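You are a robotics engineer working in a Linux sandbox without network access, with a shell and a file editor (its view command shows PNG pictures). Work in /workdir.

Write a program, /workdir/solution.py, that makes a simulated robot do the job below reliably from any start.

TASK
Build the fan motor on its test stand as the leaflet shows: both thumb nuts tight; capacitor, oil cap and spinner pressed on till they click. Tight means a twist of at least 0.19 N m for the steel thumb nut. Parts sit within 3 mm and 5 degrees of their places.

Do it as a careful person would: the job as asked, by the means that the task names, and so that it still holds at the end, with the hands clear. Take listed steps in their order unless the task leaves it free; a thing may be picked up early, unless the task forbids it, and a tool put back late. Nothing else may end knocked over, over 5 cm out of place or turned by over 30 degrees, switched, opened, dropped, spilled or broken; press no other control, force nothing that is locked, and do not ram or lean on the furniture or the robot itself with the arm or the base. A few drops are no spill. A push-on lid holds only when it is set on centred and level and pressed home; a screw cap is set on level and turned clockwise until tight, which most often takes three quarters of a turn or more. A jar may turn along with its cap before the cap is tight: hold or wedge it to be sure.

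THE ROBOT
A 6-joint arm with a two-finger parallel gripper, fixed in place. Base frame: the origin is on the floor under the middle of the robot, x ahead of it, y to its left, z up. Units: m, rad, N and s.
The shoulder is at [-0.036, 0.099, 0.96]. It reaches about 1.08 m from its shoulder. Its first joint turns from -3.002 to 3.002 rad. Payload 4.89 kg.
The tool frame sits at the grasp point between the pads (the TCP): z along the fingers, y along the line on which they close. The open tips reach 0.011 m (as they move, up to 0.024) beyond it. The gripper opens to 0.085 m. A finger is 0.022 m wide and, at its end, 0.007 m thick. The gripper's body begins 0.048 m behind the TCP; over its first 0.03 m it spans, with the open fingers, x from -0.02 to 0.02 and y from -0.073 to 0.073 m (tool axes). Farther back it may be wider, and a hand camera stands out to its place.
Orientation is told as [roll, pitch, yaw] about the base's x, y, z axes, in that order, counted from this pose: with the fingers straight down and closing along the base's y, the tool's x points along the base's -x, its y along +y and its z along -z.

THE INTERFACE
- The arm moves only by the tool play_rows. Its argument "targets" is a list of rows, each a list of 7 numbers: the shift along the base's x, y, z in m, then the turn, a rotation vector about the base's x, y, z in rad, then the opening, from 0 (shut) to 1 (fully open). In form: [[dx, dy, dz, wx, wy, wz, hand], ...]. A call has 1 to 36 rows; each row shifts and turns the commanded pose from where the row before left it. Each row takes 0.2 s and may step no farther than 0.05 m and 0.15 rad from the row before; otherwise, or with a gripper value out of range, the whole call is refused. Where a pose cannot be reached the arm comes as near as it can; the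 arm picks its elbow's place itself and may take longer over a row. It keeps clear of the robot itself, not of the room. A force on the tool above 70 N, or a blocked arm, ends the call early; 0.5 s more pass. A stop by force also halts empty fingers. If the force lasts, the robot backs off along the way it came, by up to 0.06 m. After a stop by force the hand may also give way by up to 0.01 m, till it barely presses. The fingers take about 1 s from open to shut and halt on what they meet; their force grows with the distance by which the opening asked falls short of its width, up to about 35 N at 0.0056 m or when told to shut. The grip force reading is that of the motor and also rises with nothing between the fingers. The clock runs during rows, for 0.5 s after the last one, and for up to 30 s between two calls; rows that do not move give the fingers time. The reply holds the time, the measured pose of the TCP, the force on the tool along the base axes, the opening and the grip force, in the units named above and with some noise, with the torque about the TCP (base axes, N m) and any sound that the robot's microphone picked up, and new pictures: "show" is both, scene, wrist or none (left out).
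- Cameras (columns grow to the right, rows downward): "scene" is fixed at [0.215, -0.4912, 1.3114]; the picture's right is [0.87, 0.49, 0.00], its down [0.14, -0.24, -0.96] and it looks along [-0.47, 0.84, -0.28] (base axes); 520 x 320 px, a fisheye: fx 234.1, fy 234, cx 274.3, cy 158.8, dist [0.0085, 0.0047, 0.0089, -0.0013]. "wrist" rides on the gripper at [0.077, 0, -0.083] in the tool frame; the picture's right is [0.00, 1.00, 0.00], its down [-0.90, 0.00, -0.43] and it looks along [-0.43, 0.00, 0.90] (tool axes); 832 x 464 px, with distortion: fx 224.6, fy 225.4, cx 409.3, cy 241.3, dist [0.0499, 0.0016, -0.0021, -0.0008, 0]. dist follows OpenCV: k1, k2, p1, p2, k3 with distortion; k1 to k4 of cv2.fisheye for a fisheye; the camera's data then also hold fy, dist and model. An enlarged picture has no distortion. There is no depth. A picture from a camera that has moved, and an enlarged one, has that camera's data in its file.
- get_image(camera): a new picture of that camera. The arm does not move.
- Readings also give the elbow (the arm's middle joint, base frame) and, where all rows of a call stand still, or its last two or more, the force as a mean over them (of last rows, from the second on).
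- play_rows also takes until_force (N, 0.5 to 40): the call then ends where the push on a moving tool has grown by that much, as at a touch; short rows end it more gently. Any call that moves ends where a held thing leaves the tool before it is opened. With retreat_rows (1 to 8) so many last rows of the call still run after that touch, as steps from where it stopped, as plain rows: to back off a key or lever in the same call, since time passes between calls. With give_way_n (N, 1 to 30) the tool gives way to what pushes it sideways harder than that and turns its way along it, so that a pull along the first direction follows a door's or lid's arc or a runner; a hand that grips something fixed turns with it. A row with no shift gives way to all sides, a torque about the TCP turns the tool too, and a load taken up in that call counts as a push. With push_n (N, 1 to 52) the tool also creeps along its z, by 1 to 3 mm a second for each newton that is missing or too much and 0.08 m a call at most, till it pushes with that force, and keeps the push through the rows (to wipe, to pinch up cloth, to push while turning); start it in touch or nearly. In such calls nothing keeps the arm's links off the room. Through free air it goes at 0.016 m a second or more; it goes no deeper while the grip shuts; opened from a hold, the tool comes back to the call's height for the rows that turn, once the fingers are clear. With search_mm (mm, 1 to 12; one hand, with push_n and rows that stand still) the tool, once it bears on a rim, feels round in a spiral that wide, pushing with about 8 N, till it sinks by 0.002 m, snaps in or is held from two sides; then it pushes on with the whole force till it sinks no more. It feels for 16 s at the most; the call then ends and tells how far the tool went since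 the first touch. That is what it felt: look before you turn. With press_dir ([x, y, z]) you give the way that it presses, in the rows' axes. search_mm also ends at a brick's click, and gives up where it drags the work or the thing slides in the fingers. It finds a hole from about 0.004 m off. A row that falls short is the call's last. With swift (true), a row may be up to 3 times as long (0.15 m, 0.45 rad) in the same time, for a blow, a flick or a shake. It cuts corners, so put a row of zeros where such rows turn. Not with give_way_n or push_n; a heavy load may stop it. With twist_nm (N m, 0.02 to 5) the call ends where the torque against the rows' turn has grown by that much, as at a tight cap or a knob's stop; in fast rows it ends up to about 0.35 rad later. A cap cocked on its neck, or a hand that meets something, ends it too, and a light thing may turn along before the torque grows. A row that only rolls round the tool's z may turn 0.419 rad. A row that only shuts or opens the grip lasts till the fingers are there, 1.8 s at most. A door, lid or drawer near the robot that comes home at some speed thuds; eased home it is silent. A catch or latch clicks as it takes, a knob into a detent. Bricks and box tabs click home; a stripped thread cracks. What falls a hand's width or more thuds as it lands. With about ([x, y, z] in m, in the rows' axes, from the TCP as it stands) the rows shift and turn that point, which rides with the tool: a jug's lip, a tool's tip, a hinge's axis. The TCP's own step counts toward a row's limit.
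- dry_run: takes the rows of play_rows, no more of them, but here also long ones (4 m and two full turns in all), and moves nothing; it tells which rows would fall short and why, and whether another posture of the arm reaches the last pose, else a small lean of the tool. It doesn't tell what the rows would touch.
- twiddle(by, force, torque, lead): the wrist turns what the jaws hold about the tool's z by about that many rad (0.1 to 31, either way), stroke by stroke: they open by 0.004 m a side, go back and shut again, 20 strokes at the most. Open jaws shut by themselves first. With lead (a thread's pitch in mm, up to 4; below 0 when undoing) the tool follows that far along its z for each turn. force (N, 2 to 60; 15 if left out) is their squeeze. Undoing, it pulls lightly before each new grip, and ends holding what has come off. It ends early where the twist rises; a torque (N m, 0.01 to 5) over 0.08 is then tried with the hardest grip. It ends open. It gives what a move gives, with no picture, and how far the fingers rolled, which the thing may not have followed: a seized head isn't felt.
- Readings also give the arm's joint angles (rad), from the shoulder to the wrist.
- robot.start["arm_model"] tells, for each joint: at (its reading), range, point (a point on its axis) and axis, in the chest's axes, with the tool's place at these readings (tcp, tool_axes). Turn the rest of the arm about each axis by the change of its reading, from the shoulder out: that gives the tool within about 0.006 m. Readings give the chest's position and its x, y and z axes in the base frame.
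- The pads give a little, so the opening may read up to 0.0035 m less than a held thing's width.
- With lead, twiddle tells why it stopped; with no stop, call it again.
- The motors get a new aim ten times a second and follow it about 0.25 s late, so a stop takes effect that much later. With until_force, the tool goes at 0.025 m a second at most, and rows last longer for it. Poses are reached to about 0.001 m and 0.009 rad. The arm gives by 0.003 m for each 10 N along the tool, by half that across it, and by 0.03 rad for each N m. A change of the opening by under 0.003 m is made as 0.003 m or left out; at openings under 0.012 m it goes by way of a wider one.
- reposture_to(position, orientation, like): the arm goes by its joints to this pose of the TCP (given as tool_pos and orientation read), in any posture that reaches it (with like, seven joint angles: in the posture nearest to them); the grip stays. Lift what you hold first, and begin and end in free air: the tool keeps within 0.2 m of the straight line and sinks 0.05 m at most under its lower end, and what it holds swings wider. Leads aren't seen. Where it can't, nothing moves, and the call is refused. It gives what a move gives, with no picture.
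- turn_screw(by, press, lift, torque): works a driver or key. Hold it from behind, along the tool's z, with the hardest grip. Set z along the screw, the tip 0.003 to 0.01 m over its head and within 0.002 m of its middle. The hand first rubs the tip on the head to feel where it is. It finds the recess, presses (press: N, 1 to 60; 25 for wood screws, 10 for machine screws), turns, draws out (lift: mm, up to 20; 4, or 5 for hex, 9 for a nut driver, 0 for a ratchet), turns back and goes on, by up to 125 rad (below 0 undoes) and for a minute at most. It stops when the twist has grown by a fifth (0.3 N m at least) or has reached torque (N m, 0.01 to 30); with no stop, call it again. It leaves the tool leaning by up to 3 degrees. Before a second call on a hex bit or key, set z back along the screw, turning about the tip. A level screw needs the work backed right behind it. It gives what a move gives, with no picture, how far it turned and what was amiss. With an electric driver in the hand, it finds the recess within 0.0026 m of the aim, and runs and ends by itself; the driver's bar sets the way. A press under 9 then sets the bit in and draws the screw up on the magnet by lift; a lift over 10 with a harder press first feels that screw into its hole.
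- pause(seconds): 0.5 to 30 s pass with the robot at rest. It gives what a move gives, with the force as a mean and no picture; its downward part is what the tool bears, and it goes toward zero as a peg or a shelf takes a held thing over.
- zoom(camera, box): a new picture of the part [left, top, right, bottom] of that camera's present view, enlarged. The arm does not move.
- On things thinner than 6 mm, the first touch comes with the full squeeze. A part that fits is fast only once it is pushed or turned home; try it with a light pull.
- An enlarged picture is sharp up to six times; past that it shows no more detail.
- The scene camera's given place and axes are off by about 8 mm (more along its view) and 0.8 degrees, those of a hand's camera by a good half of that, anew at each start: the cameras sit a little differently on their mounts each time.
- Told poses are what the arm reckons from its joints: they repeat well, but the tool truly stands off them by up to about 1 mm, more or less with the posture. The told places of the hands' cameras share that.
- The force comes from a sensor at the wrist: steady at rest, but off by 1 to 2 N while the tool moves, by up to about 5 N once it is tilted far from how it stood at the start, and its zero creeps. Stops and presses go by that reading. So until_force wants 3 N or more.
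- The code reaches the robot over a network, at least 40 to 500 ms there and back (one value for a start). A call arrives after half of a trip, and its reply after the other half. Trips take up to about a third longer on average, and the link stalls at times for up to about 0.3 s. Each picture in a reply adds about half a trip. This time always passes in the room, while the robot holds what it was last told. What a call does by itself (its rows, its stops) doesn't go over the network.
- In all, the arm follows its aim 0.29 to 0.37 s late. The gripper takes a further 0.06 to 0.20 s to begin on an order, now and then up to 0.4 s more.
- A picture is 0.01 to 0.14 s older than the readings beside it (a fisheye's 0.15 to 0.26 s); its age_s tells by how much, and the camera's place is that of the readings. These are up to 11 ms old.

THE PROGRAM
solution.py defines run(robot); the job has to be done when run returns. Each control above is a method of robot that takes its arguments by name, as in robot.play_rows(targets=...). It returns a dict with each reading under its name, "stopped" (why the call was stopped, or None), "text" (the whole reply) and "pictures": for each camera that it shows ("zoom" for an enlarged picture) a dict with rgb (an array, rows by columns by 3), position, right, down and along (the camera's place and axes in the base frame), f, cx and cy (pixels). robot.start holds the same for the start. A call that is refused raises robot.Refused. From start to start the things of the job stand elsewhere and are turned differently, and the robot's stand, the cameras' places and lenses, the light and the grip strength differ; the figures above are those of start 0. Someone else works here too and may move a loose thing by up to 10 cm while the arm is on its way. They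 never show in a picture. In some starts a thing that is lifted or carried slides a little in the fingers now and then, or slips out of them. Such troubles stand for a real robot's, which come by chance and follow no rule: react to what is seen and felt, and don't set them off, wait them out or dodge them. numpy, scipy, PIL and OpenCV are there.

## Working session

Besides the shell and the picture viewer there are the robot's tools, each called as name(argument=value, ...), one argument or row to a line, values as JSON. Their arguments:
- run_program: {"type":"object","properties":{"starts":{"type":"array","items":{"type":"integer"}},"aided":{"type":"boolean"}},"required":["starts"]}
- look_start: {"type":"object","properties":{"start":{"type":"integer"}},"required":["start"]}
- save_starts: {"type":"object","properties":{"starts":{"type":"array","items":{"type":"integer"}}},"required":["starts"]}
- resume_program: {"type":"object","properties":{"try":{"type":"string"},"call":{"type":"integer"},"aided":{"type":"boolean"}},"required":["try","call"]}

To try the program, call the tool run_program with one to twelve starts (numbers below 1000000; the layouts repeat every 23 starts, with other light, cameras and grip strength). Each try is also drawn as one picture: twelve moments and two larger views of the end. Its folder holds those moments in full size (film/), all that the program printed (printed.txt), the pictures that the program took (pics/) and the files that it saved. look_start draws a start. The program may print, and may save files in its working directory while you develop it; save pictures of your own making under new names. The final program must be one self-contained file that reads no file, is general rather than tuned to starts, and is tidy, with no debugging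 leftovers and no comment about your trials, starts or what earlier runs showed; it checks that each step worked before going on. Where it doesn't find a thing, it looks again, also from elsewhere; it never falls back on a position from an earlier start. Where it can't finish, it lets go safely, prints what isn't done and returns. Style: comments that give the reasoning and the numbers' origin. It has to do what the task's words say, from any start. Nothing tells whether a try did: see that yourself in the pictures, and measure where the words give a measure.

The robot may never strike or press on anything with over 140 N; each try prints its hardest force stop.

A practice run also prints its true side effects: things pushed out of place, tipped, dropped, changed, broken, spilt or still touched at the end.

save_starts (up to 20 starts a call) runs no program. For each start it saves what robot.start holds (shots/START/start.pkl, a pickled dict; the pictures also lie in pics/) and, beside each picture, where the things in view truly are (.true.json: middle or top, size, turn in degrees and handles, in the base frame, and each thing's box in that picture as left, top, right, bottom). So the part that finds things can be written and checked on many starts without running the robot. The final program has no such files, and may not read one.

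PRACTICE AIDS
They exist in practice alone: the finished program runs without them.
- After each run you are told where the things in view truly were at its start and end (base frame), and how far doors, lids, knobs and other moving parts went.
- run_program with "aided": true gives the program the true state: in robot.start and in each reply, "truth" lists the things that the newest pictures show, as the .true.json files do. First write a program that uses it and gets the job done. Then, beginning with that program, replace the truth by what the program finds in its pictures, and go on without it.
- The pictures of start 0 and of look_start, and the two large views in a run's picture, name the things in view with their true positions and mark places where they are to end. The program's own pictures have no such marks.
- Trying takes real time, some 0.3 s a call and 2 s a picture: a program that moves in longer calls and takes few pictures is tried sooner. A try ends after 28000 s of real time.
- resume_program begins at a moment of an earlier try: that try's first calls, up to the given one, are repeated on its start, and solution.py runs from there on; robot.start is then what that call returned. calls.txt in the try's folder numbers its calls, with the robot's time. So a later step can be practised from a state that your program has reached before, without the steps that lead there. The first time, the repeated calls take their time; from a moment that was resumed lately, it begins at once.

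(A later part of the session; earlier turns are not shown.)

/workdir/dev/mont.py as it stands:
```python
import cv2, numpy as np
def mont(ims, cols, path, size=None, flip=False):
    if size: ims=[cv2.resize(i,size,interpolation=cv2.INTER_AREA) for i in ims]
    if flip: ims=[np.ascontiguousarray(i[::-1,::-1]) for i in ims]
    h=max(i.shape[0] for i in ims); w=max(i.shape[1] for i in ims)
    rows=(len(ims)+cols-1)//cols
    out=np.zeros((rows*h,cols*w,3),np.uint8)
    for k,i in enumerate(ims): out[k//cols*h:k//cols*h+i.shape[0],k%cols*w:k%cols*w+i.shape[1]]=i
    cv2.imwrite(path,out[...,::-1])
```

```bash
cd /workdir && ls -la . src dev && wc -l src/* dev/*.py
```

```text
.:
total 52
drwxr-xr-x  8 agent agent  4096 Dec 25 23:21 .
drwxr-xr-x 22 root  root   4096 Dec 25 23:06 ..
drwxr-xr-x  3 agent agent  4096 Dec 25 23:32 dev
drwxr-xr-x  2 agent agent  4096 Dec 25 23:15 pics
drwxr-xr-x 33 agent agent  4096 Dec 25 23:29 runs
drwxr-xr-x 25 agent agent  4096 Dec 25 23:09 shots
-rw-r--r--  1 agent agent 11463 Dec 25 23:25 solution.py
drwxr-xr-x  2 agent agent  4096 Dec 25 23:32 src
drwxr-xr-x  3 agent agent  4096 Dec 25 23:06 start0
-rw-r--r--  1 agent agent   630 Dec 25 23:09 tab.py

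dev:
total 144
drwxr-xr-x 3 agent agent  4096 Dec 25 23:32 .
drwxr-xr-x 8 agent agent  4096 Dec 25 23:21 ..
-rw-r--r-- 1 agent agent 85141 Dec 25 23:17 M.pkl
-rw-r--r-- 1 agent agent  4202 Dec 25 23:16 ba.py
-rw-r--r-- 1 agent agent  1998 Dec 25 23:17 ba2.py
-rw-r--r-- 1 agent agent   630 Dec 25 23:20 ba3.py
-rw-r--r-- 1 agent agent  3141 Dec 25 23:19 base.py
drwxr-xr-x 2 agent agent  4096 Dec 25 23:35 cal
-rw-r--r-- 1 agent agent  3405 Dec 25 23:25 collect.py
-rw-r--r-- 1 agent agent   176 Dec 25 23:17 d0.npy
-rw-r--r-- 1 agent agent  7467 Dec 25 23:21 fit0.py
-rw-r--r-- 1 agent agent   976 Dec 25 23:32 lib.py
-rw-r--r-- 1 agent agent   500 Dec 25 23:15 mont.py
-rw-r--r-- 1 agent agent   616 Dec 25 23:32 t_cal.py

src:
total 32
drwxr-xr-x 2 agent agent 4096 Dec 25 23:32 .
drwxr-xr-x 8 agent agent 4096 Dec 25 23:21 ..
-rw-r--r-- 1 agent agent  323 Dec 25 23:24 00_head.py
-rw-r--r-- 1 agent agent 1879 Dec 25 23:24 10_geom.py
-rw-r--r-- 1 agent agent 5856 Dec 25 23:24 20_arm.py
-rw-r--r-- 1 agent agent 7793 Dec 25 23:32 30_camera.py
   15 src/00_head.py
   74 src/10_geom.py
  133 src/20_arm.py
  170 src/30_camera.py
   82 dev/ba.py
   45 dev/ba2.py
   13 dev/ba3.py
   54 dev/base.py
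   56 dev/collect.py
  114 dev/fit0.py
   21 dev/lib.py
    9 dev/mont.py
    9 dev/t_cal.py
  795 total
```

```bash
cd /workdir && cat src/00_head.py src/10_geom.py src/20_arm.py
```

```text
"""Builds the fan motor on its test stand, in the order of the leaflet."""
import cv2
import numpy as np
from scipy.optimize import least_squares
from scipy.spatial.transform import Rotation

MM = 1e-3
DEG = np.pi / 180
UP = np.array([0.0, 0.0, 1.0])


class Trouble(Exception):
    """A step that cannot be finished."""


# ------------------------------------------------------------------ geometry
# Poses are 4 x 4 matrices. Most functions take stacks of them as well.

def unit(v):
    v = np.asarray(v, float)
    return v / np.maximum(np.linalg.norm(v, axis=-1, keepdims=True), 1e-12)


def dot(a, b):
    return np.sum(a * b, axis=-1)


def angle(a, b):
    return np.arccos(np.clip(dot(unit(a), unit(b)), -1, 1))


def heading(azimuth):
    return np.stack([np.cos(azimuth), np.sin(azimuth), 0 * np.asarray(azimuth)], -1)


def pose(R=None, p=(0, 0, 0)):
    R = np.eye(3) if R is None else np.asarray(R)
    p = np.asarray(p, float)
    T = np.zeros(np.broadcast_shapes(R.shape[:-2], p.shape[:-1]) + (4, 4))
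    T[..., :3, :3], T[..., :3, 3], T[..., 3, 3] = R, p, 1
    return T


def turn(rotvec):
    return Rotation.from_rotvec(rotvec).as_matrix()


def spin(yaw):
    return pose(turn(np.multiply.outer(yaw, UP)))


def shift(x=0.0, y=0.0, z=0.0):
    return pose(p=(x, y, z))


def inv(T):
    return np.linalg.inv(T)


def apply(T, points):
    return points @ np.swapaxes(T[..., :3, :3], -1, -2) + T[..., None, :3, 3]


def at(T, point):
    return T[..., :3, :3] @ np.asarray(point, float) + T[..., :3, 3]


def frame(z, x):
    """The rotation with this z axis whose x axis is nearest to x."""
    z = unit(z)
    y = unit(np.cross(z, x))
    return np.stack(np.broadcast_arrays(np.cross(y, z), y, z), -1)


def swing(a, b):
    """The smallest rotation that takes direction a to direction b."""
    return turn(unit(np.cross(a, b)) * angle(a, b)[..., None])


def rotvec(R):
    return Rotation.from_matrix(R).as_rotvec()


def tool_axes(yaw, lean=0.0, toward=None):
    """Fingers down and the camera looking toward yaw, then leant toward an azimuth."""
    side = heading((yaw if toward is None else toward) - np.pi / 2)
    return turn(side * lean) @ frame(-UP, -heading(yaw))


# ------------------------------------------------------------------- the arm

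FULL_OPENING = 0.0852
CAMERA = np.array([0.077, 0.0, -0.083])    # the hand camera's nominal place on the tool


def tip_reach(opening):
    """How far the finger tips stand beyond the TCP: they swing on 57 mm links."""
    return np.interp(opening, [0.02, 0.038, 0.05, 0.06, 0.073, FULL_OPENING],
                     [0.0244, 0.0231, 0.0213, 0.0192, 0.0156, 0.0111])


class Kinematics:
    """Closed-form inverse kinematics for the elbow-up, wrist-down posture."""

    def __init__(self, start):
        model = start["arm_model"]
        point = np.array(model["point"]) + start["chest position"]
        axis = np.array(model["axis"])
        tcp = np.array(model["tcp"]) + start["chest position"]
        self.base = point[0]
        self.upper, self.fore = (np.linalg.norm(np.cross(point[k + 1] - point[k], axis[1]))
                                 for k in (2, 3))
        self.offset = (tcp - self.base) @ axis[1]
        self.wrist = abs((tcp - point[4]) @ axis[5])
        self.hand = (tcp - point[5]) @ axis[6]
        self.limits = np.array(model["range"])[[0, 1, 3, 4, 5, 6]]

    def solve(self, T):
        """Joint angles, the reach to spare (m), and the hand's, wrist's and elbow's joints."""
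        z = T[..., :3, 2]
        centre = T[..., :3, 3] - self.hand * z
        rel = centre - self.base
        q1 = np.arctan2(rel[..., 1], rel[..., 0]) - np.arcsin(
            np.minimum(self.offset / np.hypot(rel[..., 0], rel[..., 1]), 1))
        out, side = heading(q1), heading(q1 + np.pi / 2)
        back = unit(np.cross(side, z))
        wrist = centre + self.wrist * back
        r, h = dot(wrist - self.base, out), wrist[..., 2] - self.base[2]
        a, b = self.upper, self.fore
        q3 = np.arccos(np.clip((r * r + h * h - a * a - b * b) / (2 * a * b), -1, 1))
        q2 = np.arctan2(r, h) - np.arctan2(b * np.sin(q3), a + b * np.cos(q3))
        q4 = q2 + q3 + np.arctan2(-back[..., 2], -dot(back, out))
        q6 = np.arctan2(dot(T[..., :3, 0], np.cross(z, back)), dot(T[..., :3, 0], back))
        elbow = self.base + a * (np.sin(q2)[..., None] * out + np.cos(q2)[..., None] * UP)
        joints = np.stack([q1, q2, q3, q4, angle(side, z), q6], -1)
        return joints, a + b - np.hypot(r, h), (centre, wrist, wrist - self.offset * side, elbow)

    def reaches(self, T, spare=0.004):
        joints, left, _ = self.solve(T)
        inside = (joints > self.limits[:, 0] + 0.06) & (joints < self.limits[:, 1] - 0.12)
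        return inside.all(-1) & (left > spare) & (np.sin(joints[..., 4]) > 0.4)

    def with_roll(self, p, z, roll):
        """The tool pose at p that points along z with the last joint at this angle."""
        T = pose(frame(z, np.array([1.0, 0.0, 0.0])), p)
        return T @ spin(roll - self.solve(T)[0][..., 5])

    def drawn_in(self, T, spare=0.006):
        """The same pose, moved toward the shoulder as far as it is out of reach."""
        T = T.copy()
        for _ in range(4):
            lack = np.maximum(spare - self.solve(T)[1], 0)
            T[..., :3, 3] -= 1.1 * lack[..., None] * unit((T[..., :3, 3] - self.base) * [1, 1, 0])
        return T

    def between(self, A, B, step=0.04, swivel=0.12):
        """Poses from A to B; the last joint runs evenly, so it never crosses its stop."""
        roll_a, roll_b = self.solve(A)[0][5], self.solve(B)[0][5]
        sweep = np.hypot(angle(A[:3, 2], B[:3, 2]), roll_b - roll_a)
        span = np.linalg.norm(B[:3, 3] - A[:3, 3])
        count = int(np.ceil(max(span / step, (sweep + 1.6 * span) / swivel, 1e-6)))
        k = np.arange(1, count + 1)[:, None] / count
        path = self.with_roll(A[:3, 3] * (1 - k) + B[:3, 3] * k, A[:3, 2] * (1 - k) + B[:3, 2] * k,
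                              roll_a + k[:, 0] * (roll_b - roll_a))
        path[:-1] = self.drawn_in(path[:-1], min(0.006, self.solve(A)[1], self.solve(B)[1]))
        return path

    def azimuth(self, point):
        rel = np.asarray(point)[..., :2] - self.base[:2]
        return np.arctan2(rel[..., 1], rel[..., 0])


class Arm:
    """Moves the tool. Every move starts from the measured pose, so errors never add up."""

    def __init__(self, robot):
        self.robot = robot
        self.kin = Kinematics(robot.start)
        self.reading = robot.start
        self.opening = FULL_OPENING

    @property
    def tool(self):
        turned = Rotation.from_euler("xyz", self.reading["orientation"]).as_matrix()
        return pose(turned @ np.diag([-1.0, 1.0, -1.0]), self.reading["tool_pos"])

    @property
    def width(self):
        return self.reading["width"]

    def row(self, step=(0, 0, 0), swivel=(0, 0, 0)):
        return [*map(float, step), *map(float, swivel), float(min(self.opening / FULL_OPENING, 1))]

    def rows(self, path):
        rows, last = [], self.tool
        for T in path:
            step, swivel = T[:3, 3] - last[:3, 3], rotvec(T[:3, :3] @ last[:3, :3].T)
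            count = 1 + int(max(np.linalg.norm(step) / 0.049, np.linalg.norm(swivel) / 0.148))
            rows += [self.row(step / count, swivel / count)] * count
            last = T
        return rows

    def play(self, rows, **options):
        """Plays rows; tells whether they ran to their end."""
        for k in range(0, len(rows), 36):
            self.reading = self.robot.play_rows(targets=rows[k:k + 36], **options)
            if self.reading["stopped"]:
                return False
        return True

    def follow(self, *stations, step=0.04, **options):
        path, last = [], self.tool
        for T in stations:
            path += list(self.kin.between(last, T, step))
            last = T
        return self.play(self.rows(path) + [self.row()], **options)

    def grip(self, opening):
        self.opening = opening
        self.play([self.row()] * 2)
```

```bash
cd /workdir && cat src/30_camera.py dev/lib.py dev/collect.py
```

```text
# ---------------------------------------------------------------- the camera

class View:
    """One enlarged picture: a pinhole camera without distortion."""

    def __init__(self, picture, tool, mount_error):
        self.rgb = picture["rgb"]
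        self.f = picture["f"]
        self.centre = np.array([picture["cx"], picture["cy"]])
        self.size = np.array(self.rgb.shape[1::-1])
        axes = np.array([picture["right"], picture["down"], picture["along"]]).T
        self.told = pose(turn(rotvec(axes)), picture["position"])
        self.pose = self.told @ mount_error
        self.tool = tool
        self._tone = None

    @property
    def eye(self):
        return self.pose[:3, 3]

    @property
    def tone(self):
        """The smoothed picture on a near-logarithmic scale: edges count alike in shade and light."""
        if self._tone is None:
            smooth = cv2.GaussianBlur(self.rgb.astype(np.float32), (0, 0), 0.9)
            self._tone = np.log(smooth + 40)
        return self._tone

    def project(self, points):
        q = (points - self.eye) @ self.pose[:3, :3]
        return q[..., :2] / np.maximum(q[..., 2:], 1e-3) * self.f + self.centre

    def shows(self, pixels, margin=2):
        return ((pixels > margin) & (pixels < self.size - 1 - margin)).all(-1)

    def ray(self, pixels):
        flat = (np.asarray(pixels, float) - self.centre) / self.f
        return unit(np.concatenate([flat, np.ones_like(flat[..., :1])], -1) @ self.pose[:3, :3].T)

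    def on_level(self, pixels, z):
        ray = self.ray(pixels)
        return self.eye + ray * ((z - self.eye[2]) / ray[..., 2])[..., None]

    def scale(self, point):
        """Pixels per metre at a point."""
        return self.f / ((point - self.eye) @ self.pose[:3, 2])

    def from_above(self, image, grid, z, border=0):
        """An image of this view laid out on a grid at height z."""
        lens = np.array([[self.f, 0, self.centre[0]], [0, self.f, self.centre[1]], [0, 0, 1]])
        plane = np.diag([grid.cell, grid.cell, 0.0])
        plane[:, 2] = np.r_[grid.origin, z] - self.eye
        return cv2.warpPerspective(image, lens @ self.pose[:3, :3].T @ plane, grid.shape[::-1],
                                   flags=cv2.INTER_LINEAR | cv2.WARP_INVERSE_MAP,
                                   borderValue=(border,) * 4)

    def footprint(self, z):
        return self.on_level(np.array([[0, 0], [1, 0], [1, 1], [0, 1]]) * self.size, z)[:, :2]


class Grid:
    """Square cells over a level rectangle; rows run along y."""

    def __init__(self, low, high, cell):
        self.origin, self.cell = np.array(low[:2], float), cell
        self.shape = tuple(int(n) for n in np.ceil((np.array(high[:2]) - self.origin) / cell)[::-1])

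    def cells(self, points):
        return (np.asarray(points)[..., :2] - self.origin) / self.cell

    def points(self, cells, z):
        flat = self.origin + np.asarray(cells) * self.cell
        return np.concatenate([flat, np.full_like(flat[..., :1], z)], -1)

    def read(self, image, points):
        cells = np.clip(np.rint(self.cells(points)).astype(int), 0, np.array(self.shape[::-1]) - 1)
        return image[cells[..., 1], cells[..., 0]]


def sample(image, pixels):
    """Bilinear samples at an (m, n, 2) array of pixels."""
    return cv2.remap(image, pixels.astype(np.float32), None, cv2.INTER_LINEAR,
                     borderMode=cv2.BORDER_REPLICATE)


def peak_offset(before, peak, after):
    return 0.5 * (before - after) / np.minimum(before - 2 * peak + after, -1e-9)


def match_bench(views, z, radius):
    """Pairs of pixels that show the same mark on the bench top, found in views laid flat."""
    half, cell = 13, 0.6 * MM
    reach = int(radius / cell)
    flats = []
    for view in views:
        middle = view.on_level(view.size / 2, z)
        grid = Grid(np.round(middle / cell) * cell - 450 * cell, middle + 450 * cell, cell)
        grey = view.from_above(view.tone.mean(2), grid, z)
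        valid = cv2.erode(np.uint8(grey > 3.6), np.ones((2 * half + 15,) * 2), borderValue=0)
        grey = cv2.GaussianBlur(grey, (0, 0), 0.8) - cv2.GaussianBlur(grey, (0, 0), 4)
        # Clipping keeps the bold edges of the parts from outweighing the wood's faint marks.
        grey = np.clip(grey, -0.04, 0.04)
        corners = cv2.goodFeaturesToTrack(grey, 260, 0.001, 16, mask=valid, blockSize=9)
        flats.append((grid, np.pad(grey, half + reach), valid,
                      np.zeros((0, 2), int) if corners is None else corners[:, 0].astype(int)))
    pairs = []
    for i, (grid, grey, _, corners) in enumerate(flats):
        for j, (other_grid, other, valid, _) in enumerate(flats[:i]):
            points = grid.points(corners, z)
            shared = other_grid.read(valid, points) > 0
            found = []
            for (x, y), point in list(zip(corners[shared] + reach, points[shared]))[:70]:
                u, v = np.rint(other_grid.cells(point)).astype(int)
                size = 2 * half + 1
                fit = cv2.matchTemplate(other[v:v + size + 2 * reach, u:u + size + 2 * reach],
                                        grey[y:y + size, x:x + size], cv2.TM_CCOEFF_NORMED)
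                _, best, _, (a, b) = cv2.minMaxLoc(fit)
                if best > 0.72 and 0 < min(a, b) and max(a, b) < 2 * reach:
                    fine = [peak_offset(*fit[b, a - 1:a + 2]), peak_offset(*fit[b - 1:b + 2, a])]
                    found.append((point, other_grid.points(np.add([u + a, v + b], fine) - reach, z)))
            if len(found) >= 4:
                here, there = np.array(found).transpose(1, 0, 2)
                pairs.append((i, j, views[i].project(here), views[j].project(there)))
    return pairs


def calibrate(views, z):
    """Finds how the camera really sits on the hand, and the bench's height.

    Marks on the bench top must fall together from all views. Each view may also be off
    a little by itself, since the arm's own reckoning varies with its posture.
    """
    x = np.zeros(7 + 6 * len(views))
    x[6] = z
    slack = np.r_[[8 * MM] * 3, [0.015] * 3, 0.05, ([0.15 * MM] * 3 + [0.0004] * 3) * len(views)]

    def small_move(v):
        return pose(turn(v[3:6]), v[:3])

    def landing(k, pixels):
        view = views[k]
        points, ray = view.on_level(pixels, x[6]), view.ray(pixels)
        slope = ray[:, :2] / ray[:, 2:]
        axes = view.pose[:3, :3].T
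        moves = np.concatenate([np.broadcast_to(axes, (len(ray), 3, 3)),
                                np.cross(axes, (points - view.eye)[:, None])], 1)
        J = np.zeros((len(ray), 2, len(x)))
        J[..., :6] = np.swapaxes(moves[..., :2] - moves[..., 2:] * slope[:, None], 1, 2)
        J[..., 6], J[..., 7 + 6 * k:13 + 6 * k] = slope, J[..., :6]
        return points[:, :2], J

    for radius, tolerances in ((24, (8, 5, 3, 2, 1.5, 1)), (3, (0.7, 0.4, 0.25, 0.2))):
        pairs = match_bench(views, x[6], radius * MM)
        if len(pairs) < 10:
            raise Trouble("the bench top shows too few marks to calibrate the camera")
        for tolerance in tolerances:
            H, g = np.diag(slack ** -2.0), -(x - z * (np.arange(len(x)) == 6)) / slack ** 2
            for i, j, here, there in pairs:
                (a, Ja), (b, Jb) = landing(i, here), landing(j, there)
                miss = np.linalg.norm(a - b, axis=1) / (tolerance * MM)
                w = np.repeat(1 / (1 + miss ** 2) ** 2, 2) / (1.5 * tolerance * MM) ** 2
                J = (Ja - Jb).reshape(-1, len(x))
                H += (J.T * w) @ J
                g += (J.T * w) @ (b - a).ravel()
            x += np.linalg.solve(H, g)
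            for k, view in enumerate(views):
                view.pose = view.told @ small_move(x) @ small_move(x[7 + 6 * k:])
    return small_move(x), x[6]


import glob, pickle, time, sys, os
sys.path.insert(0,'/workdir/dev')
from mont import mont
for _f in sorted(glob.glob('/workdir/src/*.py')): exec(compile(open(_f).read(), _f, 'exec'))
np.set_printoptions(precision=4, suppress=True, linewidth=170)
def load(n):
    d=pickle.load(open(glob.glob(f'/workdir/runs/01[01]_start{n}/log.pkl')[0],'rb'))
    for l in d['log']:
        l['pic']['rgb']=cv2.imdecode(np.frombuffer(l['pic']['rgb'],np.uint8),1)
    cal=f'/workdir/dev/cal/{n}.pkl'
    c=pickle.load(open(cal,'rb')) if os.path.exists(cal) else None
    for l in d['log'][1:]: l['view']=View(l['pic'],l['tool'],c[0] if c else np.eye(4))
    d['survey']=[l['view'] for l in d['log'] if l['tag'] in('survey','cal')]
    if c:
        for v,p in zip(d['survey'],c[2]): v.pose=p
        d['z']=c[1]; d['mount']=c[0]
    th={}
    for l in [d['start']]+d['log']:
        for t in l['truth'] or []: th[t['name'],tuple(t['centre'])]=t
    d['things']=list(th.values())
    return d
import pickle
LOG=[]
def snap(arm, P, mag, tag, c=None):
    w = arm.robot.start['pictures']['wrist']
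    if c is None:
        T0 = Arm(arm.robot).tool
        C = arm.tool @ inv(T0) @ pose(np.array([w['right'], w['down'], w['along']]).T, w['position'])
        q = at(inv(C), P); x = q[:2]/q[2]; r2 = x@x
        c = x*(1+w['dist'][0]*r2)*w['f']+[w['cx'], w['cy']]
    h = np.array([416, 232])/mag; c = np.clip(c, h, np.array([832, 464])-h)
    z = arm.robot.zoom(camera='wrist', box=[float(v) for v in (*(c-h), *(c+h))])
    LOG.append(dict(tag=tag, pic=z['pictures']['zoom'], tool=arm.tool, width=arm.width, truth=z.get('truth')))
def aim(P, R, dist, off):
    ray = R @ np.array([-np.sin(off), 0, np.cos(off)])
    return pose(R, P-dist*ray-R@CAMERA)
def run(robot):
    arm = Arm(robot); kin = arm.kin
    az = kin.azimuth(arm.tool[:3, 3])
    arm.follow(pose(tool_axes(az, 10*DEG), kin.base*[1,1,0]+0.56*heading(az)+1.15*UP), show='wrist')
    LOG.append(dict(tag='wide', pic=arm.reading['pictures']['wrist'], tool=arm.tool, truth=arm.reading['truth']))
    st = [t for t in arm.reading['truth']+robot.start['truth'] if t['name']=='motor test stand'][0]
    az = kin.azimuth(st['centre']); B = kin.base*[1,1,0]+0.76*UP
    for r, lean, off, offs in ((0.665, 0, 7, (-35, -21, -7, 7, 21, 35)), (0.87, 17, 10, (33, 22, 11, 0, -11, -22, -33))):
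        for o in offs:
            a = az+o*DEG; P = B+r*heading(a)
            T = aim(P, tool_axes(a, lean*DEG), 0.37 if lean==0 else 0.41, off*DEG)
            ok = arm.follow(T); snap(arm, P, 2.4, 'survey')
            if not ok or not kin.reaches(T): print('short', r, o)
    P = B+0.71*heading(az)
    for yaw, lean, toward in ((-100, 0, 0), (-55, 35, -55), (0, 35, 0), (0, -15, 0), (55, 35, 55), (100, 0, 0)):
        T = aim(P, tool_axes(az+yaw*DEG, lean*DEG, az+toward*DEG), 0.30 if lean<1 else 0.33, 5*DEG)
        if not kin.reaches(T): print('unreach', yaw, lean)
        ok = arm.follow(kin.drawn_in(T)); snap(arm, P, 2.4, 'cal')
        if not ok: print('short', yaw, lean, arm.reading['stopped'])
    snap(arm, None, 2.8, 'fingers', c=[416, 320])
    things = {}
    for l in LOG:
        for t in l['truth'] or []:
            if any(k in t['name'] for k in ('mount','bracket','bearing','felt','wound','rotor','spacer','fan blade','thumb','oil cap','spinner','run capacitor')) and 'board' not in t['name']:
                things[t['name'], tuple(t['centre'])] = t
    print(len(things))
    felt = 0
    for t in sorted(things.values(), key=lambda t: -kin.azimuth(t['centre'])):
        if 'felt' in t['name']:
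            felt += 1
            if felt > 1: continue
        P = np.array(t['centre']); a = kin.azimuth(P); r = np.linalg.norm((P-kin.base)[:2])
        for side, back in ((-0.07, 0.0), (0.07, 0.09)):
            rc = min(r-back, 0.80-0.6*back); h = 0.25+max(0, P[2]-0.78)
            lean = max(0, np.arctan2(r-rc, 0.76+h-P[2])-20*DEG)
            R = tool_axes(a, lean); C = B+rc*heading(a)+side*heading(a+np.pi/2)+h*UP
            ok = arm.follow(kin.drawn_in(pose(R, C-R@CAMERA)))
            if not ok: print('short', t['name'])
            snap(arm, P, np.linalg.norm(C-P)*464/225/(max(t['size'])*0.8+0.09), t['name']); LOG[-1]['thing'] = t
    for l in LOG: l['pic'] = dict(l['pic'], rgb=cv2.imencode('.png', l['pic']['rgb'])[1].tobytes())
    pickle.dump(dict(start=dict(robot.start), log=LOG), open('log.pkl', 'wb'))
```

```bash
cd /workdir && cat dev/fit0.py; cat tab.py
```

```text
import sys; sys.path.insert(0,'dev')
from ba import *
from mont import mont
MM=1e-3
class Shape:
    def __init__(s, tubes=(), blocks=(), rims=(), n=48):
        s.tubes=np.array(tubes,float).reshape(-1,5)*MM   # x y r z0 z1
        s.blocks=[(np.array(o,float)*MM,a*MM,b*MM) for o,a,b in blocks]
        P=[];T=[]
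        th=np.arange(n)*2*np.pi/n; c,si=np.cos(th),np.sin(th)
        for x,y,r,z in [(x,y,r,z) for x,y,r,a,b in s.tubes for z in (a,b)]+list(np.array(rims,float).reshape(-1,4)*MM):
            P.append(np.c_[x+r*c,y+r*si,np.full(n,z)]);T.append(np.c_[-si,c,0*c])
        k=(np.arange(16)+.5)/16
        for o,a,b in s.blocks:
            for p,q in zip(o,np.roll(o,-1,0)):
                for A,B in ((np.r_[p,a],np.r_[q,a]),(np.r_[p,b],np.r_[q,b]),(np.r_[p,a],np.r_[p,b])):
                    P.append(A+k[:,None]*(B-A));T.append(np.tile((B-A)/np.linalg.norm(B-A),(16,1)))
        s.P=np.vstack(P);s.T=np.vstack(T)
    def edges(s,C):
        P=[s.P];T=[s.T];k=(np.arange(10)+.5)/10
        for x,y,r,a,b in s.tubes:
            d=C[:2]-[x,y];dt=np.arccos(min(1,r/np.hypot(*d)));t0=np.arctan2(d[1],d[0])
            for t in (t0-dt,t0+dt):
                P.append(np.c_[np.full(10,x+r*np.cos(t)),np.full(10,y+r*np.sin(t)),a+k*(b-a)]);T.append(np.tile([0,0,1.],(10,1)))
        return np.vstack(P),np.vstack(T)
    def hides(s,P,C,e=0.15*MM):
        d=C-P;hid=np.zeros(len(P),bool);dz=np.where(abs(d[:,2])<1e-9,1e-9,d[:,2])
        def slab(a,b):
            u,v=(a+e-P[:,2])/dz,(b-e-P[:,2])/dz
            return np.maximum(np.minimum(u,v),0),np.minimum(np.maximum(u,v),1)
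        for x,y,r,a,b in s.tubes:
            lo,hi=slab(a,b);q=P[:,:2]-[x,y];A=(d[:,:2]**2).sum(1)+1e-15;B=(q*d[:,:2]).sum(1)
            disc=B*B-A*((q*q).sum(1)-(r-e)**2);w=np.sqrt(np.maximum(disc,0))
            hid|=(disc>0)&(np.maximum(lo,(-B-w)/A)<np.minimum(hi,(-B+w)/A))
        for o,a,b in s.blocks:
            lo,hi=slab(a,b);ed=np.roll(o,-1,0)-o;N=np.c_[ed[:,1],-ed[:,0]];N/=np.linalg.norm(N,axis=1,keepdims=True)
            gap=(N*o).sum(1)-e-P[:,:2]@N.T;rate=d[:,:2]@N.T;rate=np.where(abs(rate)<1e-12,1e-12,rate);t=gap/rate
            hid|=np.maximum(lo,np.where(rate<0,t,-1).max(1))<np.minimum(hi,np.where(rate>0,t,2).min(1))
        return hid
def rect(a,b): return [(-a/2,-b/2),(a/2,-b/2),(a/2,b/2),(-a/2,b/2)]
def corr(v,uv,n,k):
    if not hasattr(v,'im'): v.im=cv2.GaussianBlur(v.rgb.astype(np.float32),(0,0),0.9)
    s=np.arange(-k-2,k+3.)
    q=(uv[:,None]+s[None,:,None]*n[:,None]).astype(np.float32)
    pr=cv2.remap(v.im,q[...,0],q[...,1],cv2.INTER_LINEAR,borderMode=cv2.BORDER_REPLICATE)
    g=np.linalg.norm(pr[:,2:]-pr[:,:-2],axis=2)
    m=g[:,1:-1];pk=(m>=g[:,:-2])&(m>g[:,2:])
    sc=pk*np.minimum(m,40)*np.exp(-0.5*(s[2:-2]/(0.7*k))**2);i=sc.argmax(1);r=np.arange(len(i))
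    a,b,c=g[r,i],g[r,i+1],g[r,i+2]
    return s[2:-2][i]+0.5*(a-c)/np.minimum(a-2*b+c,-1e-6),np.clip((b-4)/16,0,1)*pk[r,i]
def fit(make,dims,R,t,vs,free,ks=(30,20,14,10,6,4,3,3,3,3),shift=True):
    dims=dict(dims); nv=len(vs); sh=np.zeros((nv,2))
    def geo(dims,R,t,v):
        S=make(**dims);C=(v.p-t)@R;P,T=S.edges(C);return S,C,P,T
    for it,k in enumerate(ks):
        Js=[];rs=[];ws=[];fr=free if it>=2 else []
        for vi,v in enumerate(vs):
            S,C,P,T=geo(dims,R,t,v);W=P@R.T+t;uv=v.proj(W)+sh[vi];tv=v.proj(W+1e-4*T@R.T)+sh[vi]-uv
            n=np.c_[-tv[:,1],tv[:,0]]/np.linalg.norm(tv,axis=1,keepdims=True)
            ok=~S.hides(P,C)&(uv>3).all(1)&(uv<[828,457]).all(1)
            if not ok.any(): continue
            d,w=corr(v,uv[ok],n[ok],k);J=[]
            for j in range(6+len(fr)):
                e=np.zeros(6);dd=dict(dims)
                if j<6: e[j]=1e-5 if j<3 else 1e-3; P2=P
                else: dd[fr[j-6]]+=0.01; P2=geo(dd,R,t,v)[2]
                J.append((((v.proj(P2@(Rot.from_rotvec(e[3:]).as_matrix()@R).T+t+e[:3])+sh[vi]-uv)*n).sum(1))[ok])
            Z=np.zeros((ok.sum(),2*nv));Z[:,2*vi:2*vi+2]=n[ok]*shift
            Js.append(np.c_[np.array(J).T,Z]);rs.append(d);ws.append(w)
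        J=np.vstack(Js);r=np.concatenate(rs);w0=np.concatenate(ws);x=np.zeros(J.shape[1])
        for _ in range(5):
            w=w0/(1+((r-J@x)/(0.25*k))**2)
            reg=np.r_[np.full(3,1e-5),np.full(3,1e-3),np.full(len(fr),1e-3),np.full(2*nv,2.)]
            x=np.linalg.solve((J.T*w)@J+np.diag(reg),(J.T*w)@r-np.r_[np.zeros(6+len(fr)),2*sh.ravel()])
        t=t+x[:3]*1e-5;R=Rot.from_rotvec(x[3:6]*1e-3).as_matrix()@R
        for j,f in enumerate(fr): dims[f]+=x[6+j]*0.01
        sh+=x[6+len(fr):].reshape(-1,2)
    ims=[]
    for vi,v in enumerate(vs):
        S,C,P,T=geo(dims,R,t,v);uv=v.proj(P@R.T+t)[~S.hides(P,C)]+sh[vi];im=v.rgb.copy()
        for u in uv: cv2.circle(im,tuple(np.round(u*16).astype(int)),20,(0,255,0),-1,cv2.LINE_AA,4)
        ims.append(im)
    return dims,R,t,ims
if __name__=='__main__':
    L=pickle.load(open('runs/007_start0/log.pkl','rb'))['log']; vs=[V(l['pic']) for l in L]
    for v in vs: v.set(np.load('dev/d0.npy'))
    ring=lambda r,h,b:Shape([(0,0,r,0,h)],rims=[(0,0,b,h)])
    Z=lambda y:Rot.from_euler('z',y,degrees=True).as_matrix()
    red=lambda a,b,t,s,pr,h,hr,sr,sh,si:Shape([(s,0,pr,t,h),(-s,0,pr,t,h),(0,0,sr,t,sh)],[(rect(a,b),0,t)],[(s,0,hr,h),(-s,0,hr,h),(0,0,si,sh)])
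    sil=lambda a,b,t0,t,s,pr,hr,sr,sh,si:Shape([(s,0,pr,0,t0),(-s,0,pr,0,t0),(0,0,sr,t,sh)],[(rect(a,b),t0,t)],[(s,0,hr,t),(-s,0,hr,t),(0,0,si,sh)])
    sta=lambda a,b,c,e,z0,z1,r,ri,h,s,hr:Shape([(0,0,r,z1,h)],[([(-a+c,-b),(a-c,-b),(a,-b+e),(a,b-e),(a-c,b),(-a+c,b),(-a,b-e),(-a,-b+e)],z0,z1)],[(s,0,hr,z1),(-s,0,hr,z1),(0,0,ri,h)])
    stand=lambda a,b,t,s,r,h,x,y,ro,ri,hs:Shape([(s,0,r,t,h),(-s,0,r,t,h),(x,y,ro,t,hs)],[(rect(a,b),0,t)],[(x,y,ri,hs)])
    rot=lambda r,z0,z1,rs,z2,r2,h:Shape([(0,0,rs,0,z0),(0,0,r,z0,z1),(0,0,rs,z1,z2),(0,0,r2,z2,h)])
    nut=lambda rc,z0,r,h,b:Shape([(0,0,rc,0,z0),(0,0,r,z0,h)],rims=[(0,0,b,h)])
    Rr=Rot.from_rotvec(np.radians(-19)*np.array([np.cos(np.radians(49)),np.sin(np.radians(49)),0])).as_matrix()
    jobs=dict(
      mount=(ring,dict(r=9,h=14,b=3.4),Z(0),[.421,.739,.769],[10,11,7]),
      bearing=(ring,dict(r=8,h=14,b=4.4),Z(0),[.395,.766,.769],[10,11,7]),
      spacer=(ring,dict(r=7,h=11,b=4.4),Z(0),[.666,.636,.760],[18,19,6]),
      felt=(ring,dict(r=14,h=7,b=8.4),Z(0),[.318,.78,.775],[12,13]),
      cap=(ring,dict(r=17,h=17,b=4.7),Z(0),[.665,.294,.769],[24,25]),
      hub=(ring,dict(r=13,h=28,b=3),Z(0),[.818,.371,.769],[26,27]),
      nut=(nut,dict(rc=6.5,z0=6,r=12.2,h=19,b=3.2),Z(0),[.582,.378,.769],[22,23]),
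      rotor=(rot,dict(r=19.3,z0=19,z1=41,rs=4,z2=85,r2=3,h=120),Z(0),[.689,.514,.773],[20,21]),
      red=(red,dict(a=88,b=36,t=6,s=35,pr=6.5,h=24,hr=3.4,sr=12,sh=12,si=8.3),Rr.T@Z(49),[.446,.6845,.766],[8,9,7,6]),
      silver=(sil,dict(a=88,b=36,t0=15,t=21,s=35,pr=6.5,hr=3.4,sr=12,sh=27,si=8.3),Z(-40),[.343,.863,.769],[16,17,13]),
      stator=(sta,dict(a=43,b=29,c=13,e=13,z0=6,z1=26,r=27,ri=21,h=32,s=35,hr=3.4),Z(-40),[.451,.798,.769],[14,15,7]),
      stand=(stand,dict(a=170,b=120,t=12,s=35,r=3,h=104,x=62,y=-39,ro=16.5,ri=13.4,hs=22),Z(-145),[.527,.601,.76],[0,1,2,3,6,7]))
    out=[]
    for name in sys.argv[1:] or jobs:
        mk,dims,R,t,idx=jobs[name]
        d,R,t,ims=fit(mk,dims,R,np.array(t),[vs[i] for i in idx],list(dims),ks=(12,10,8,8,6,6,4,4,3,3,3,3))
        print(name,{k:round(float(v),2) for k,v in d.items()},np.round(t,4),np.round(R[:,2],3)); out+=ims[-2:]
    mont(out,2,'pics/v.png',flip=True)
import json,pickle,sys
for i in range(23):
    s=pickle.load(open(f'shots/{i}/start.pkl','rb'))
    th={}
    for c in ('wrist','scene'):
        for t in json.load(open(f'shots/{i}/pics/000_{c}.true.json'))['things']:
            th[(t['name'],tuple(t['centre']))]=t
    print('== start',i,s['tool_pos'],s['orientation'],s['chest position'])
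    if i<int(sys.argv[1]) or i>int(sys.argv[2]): continue
    for k,t in sorted(th.items()):
        print('   %-22s'%t['name'],t['centre'],t['size'],t['yaw'],t['tilt'],t['foot_top_z'],{a:b for a,b in t.items() if a not in('name','centre','size','yaw','tilt','foot_top_z','box')} or '')
```

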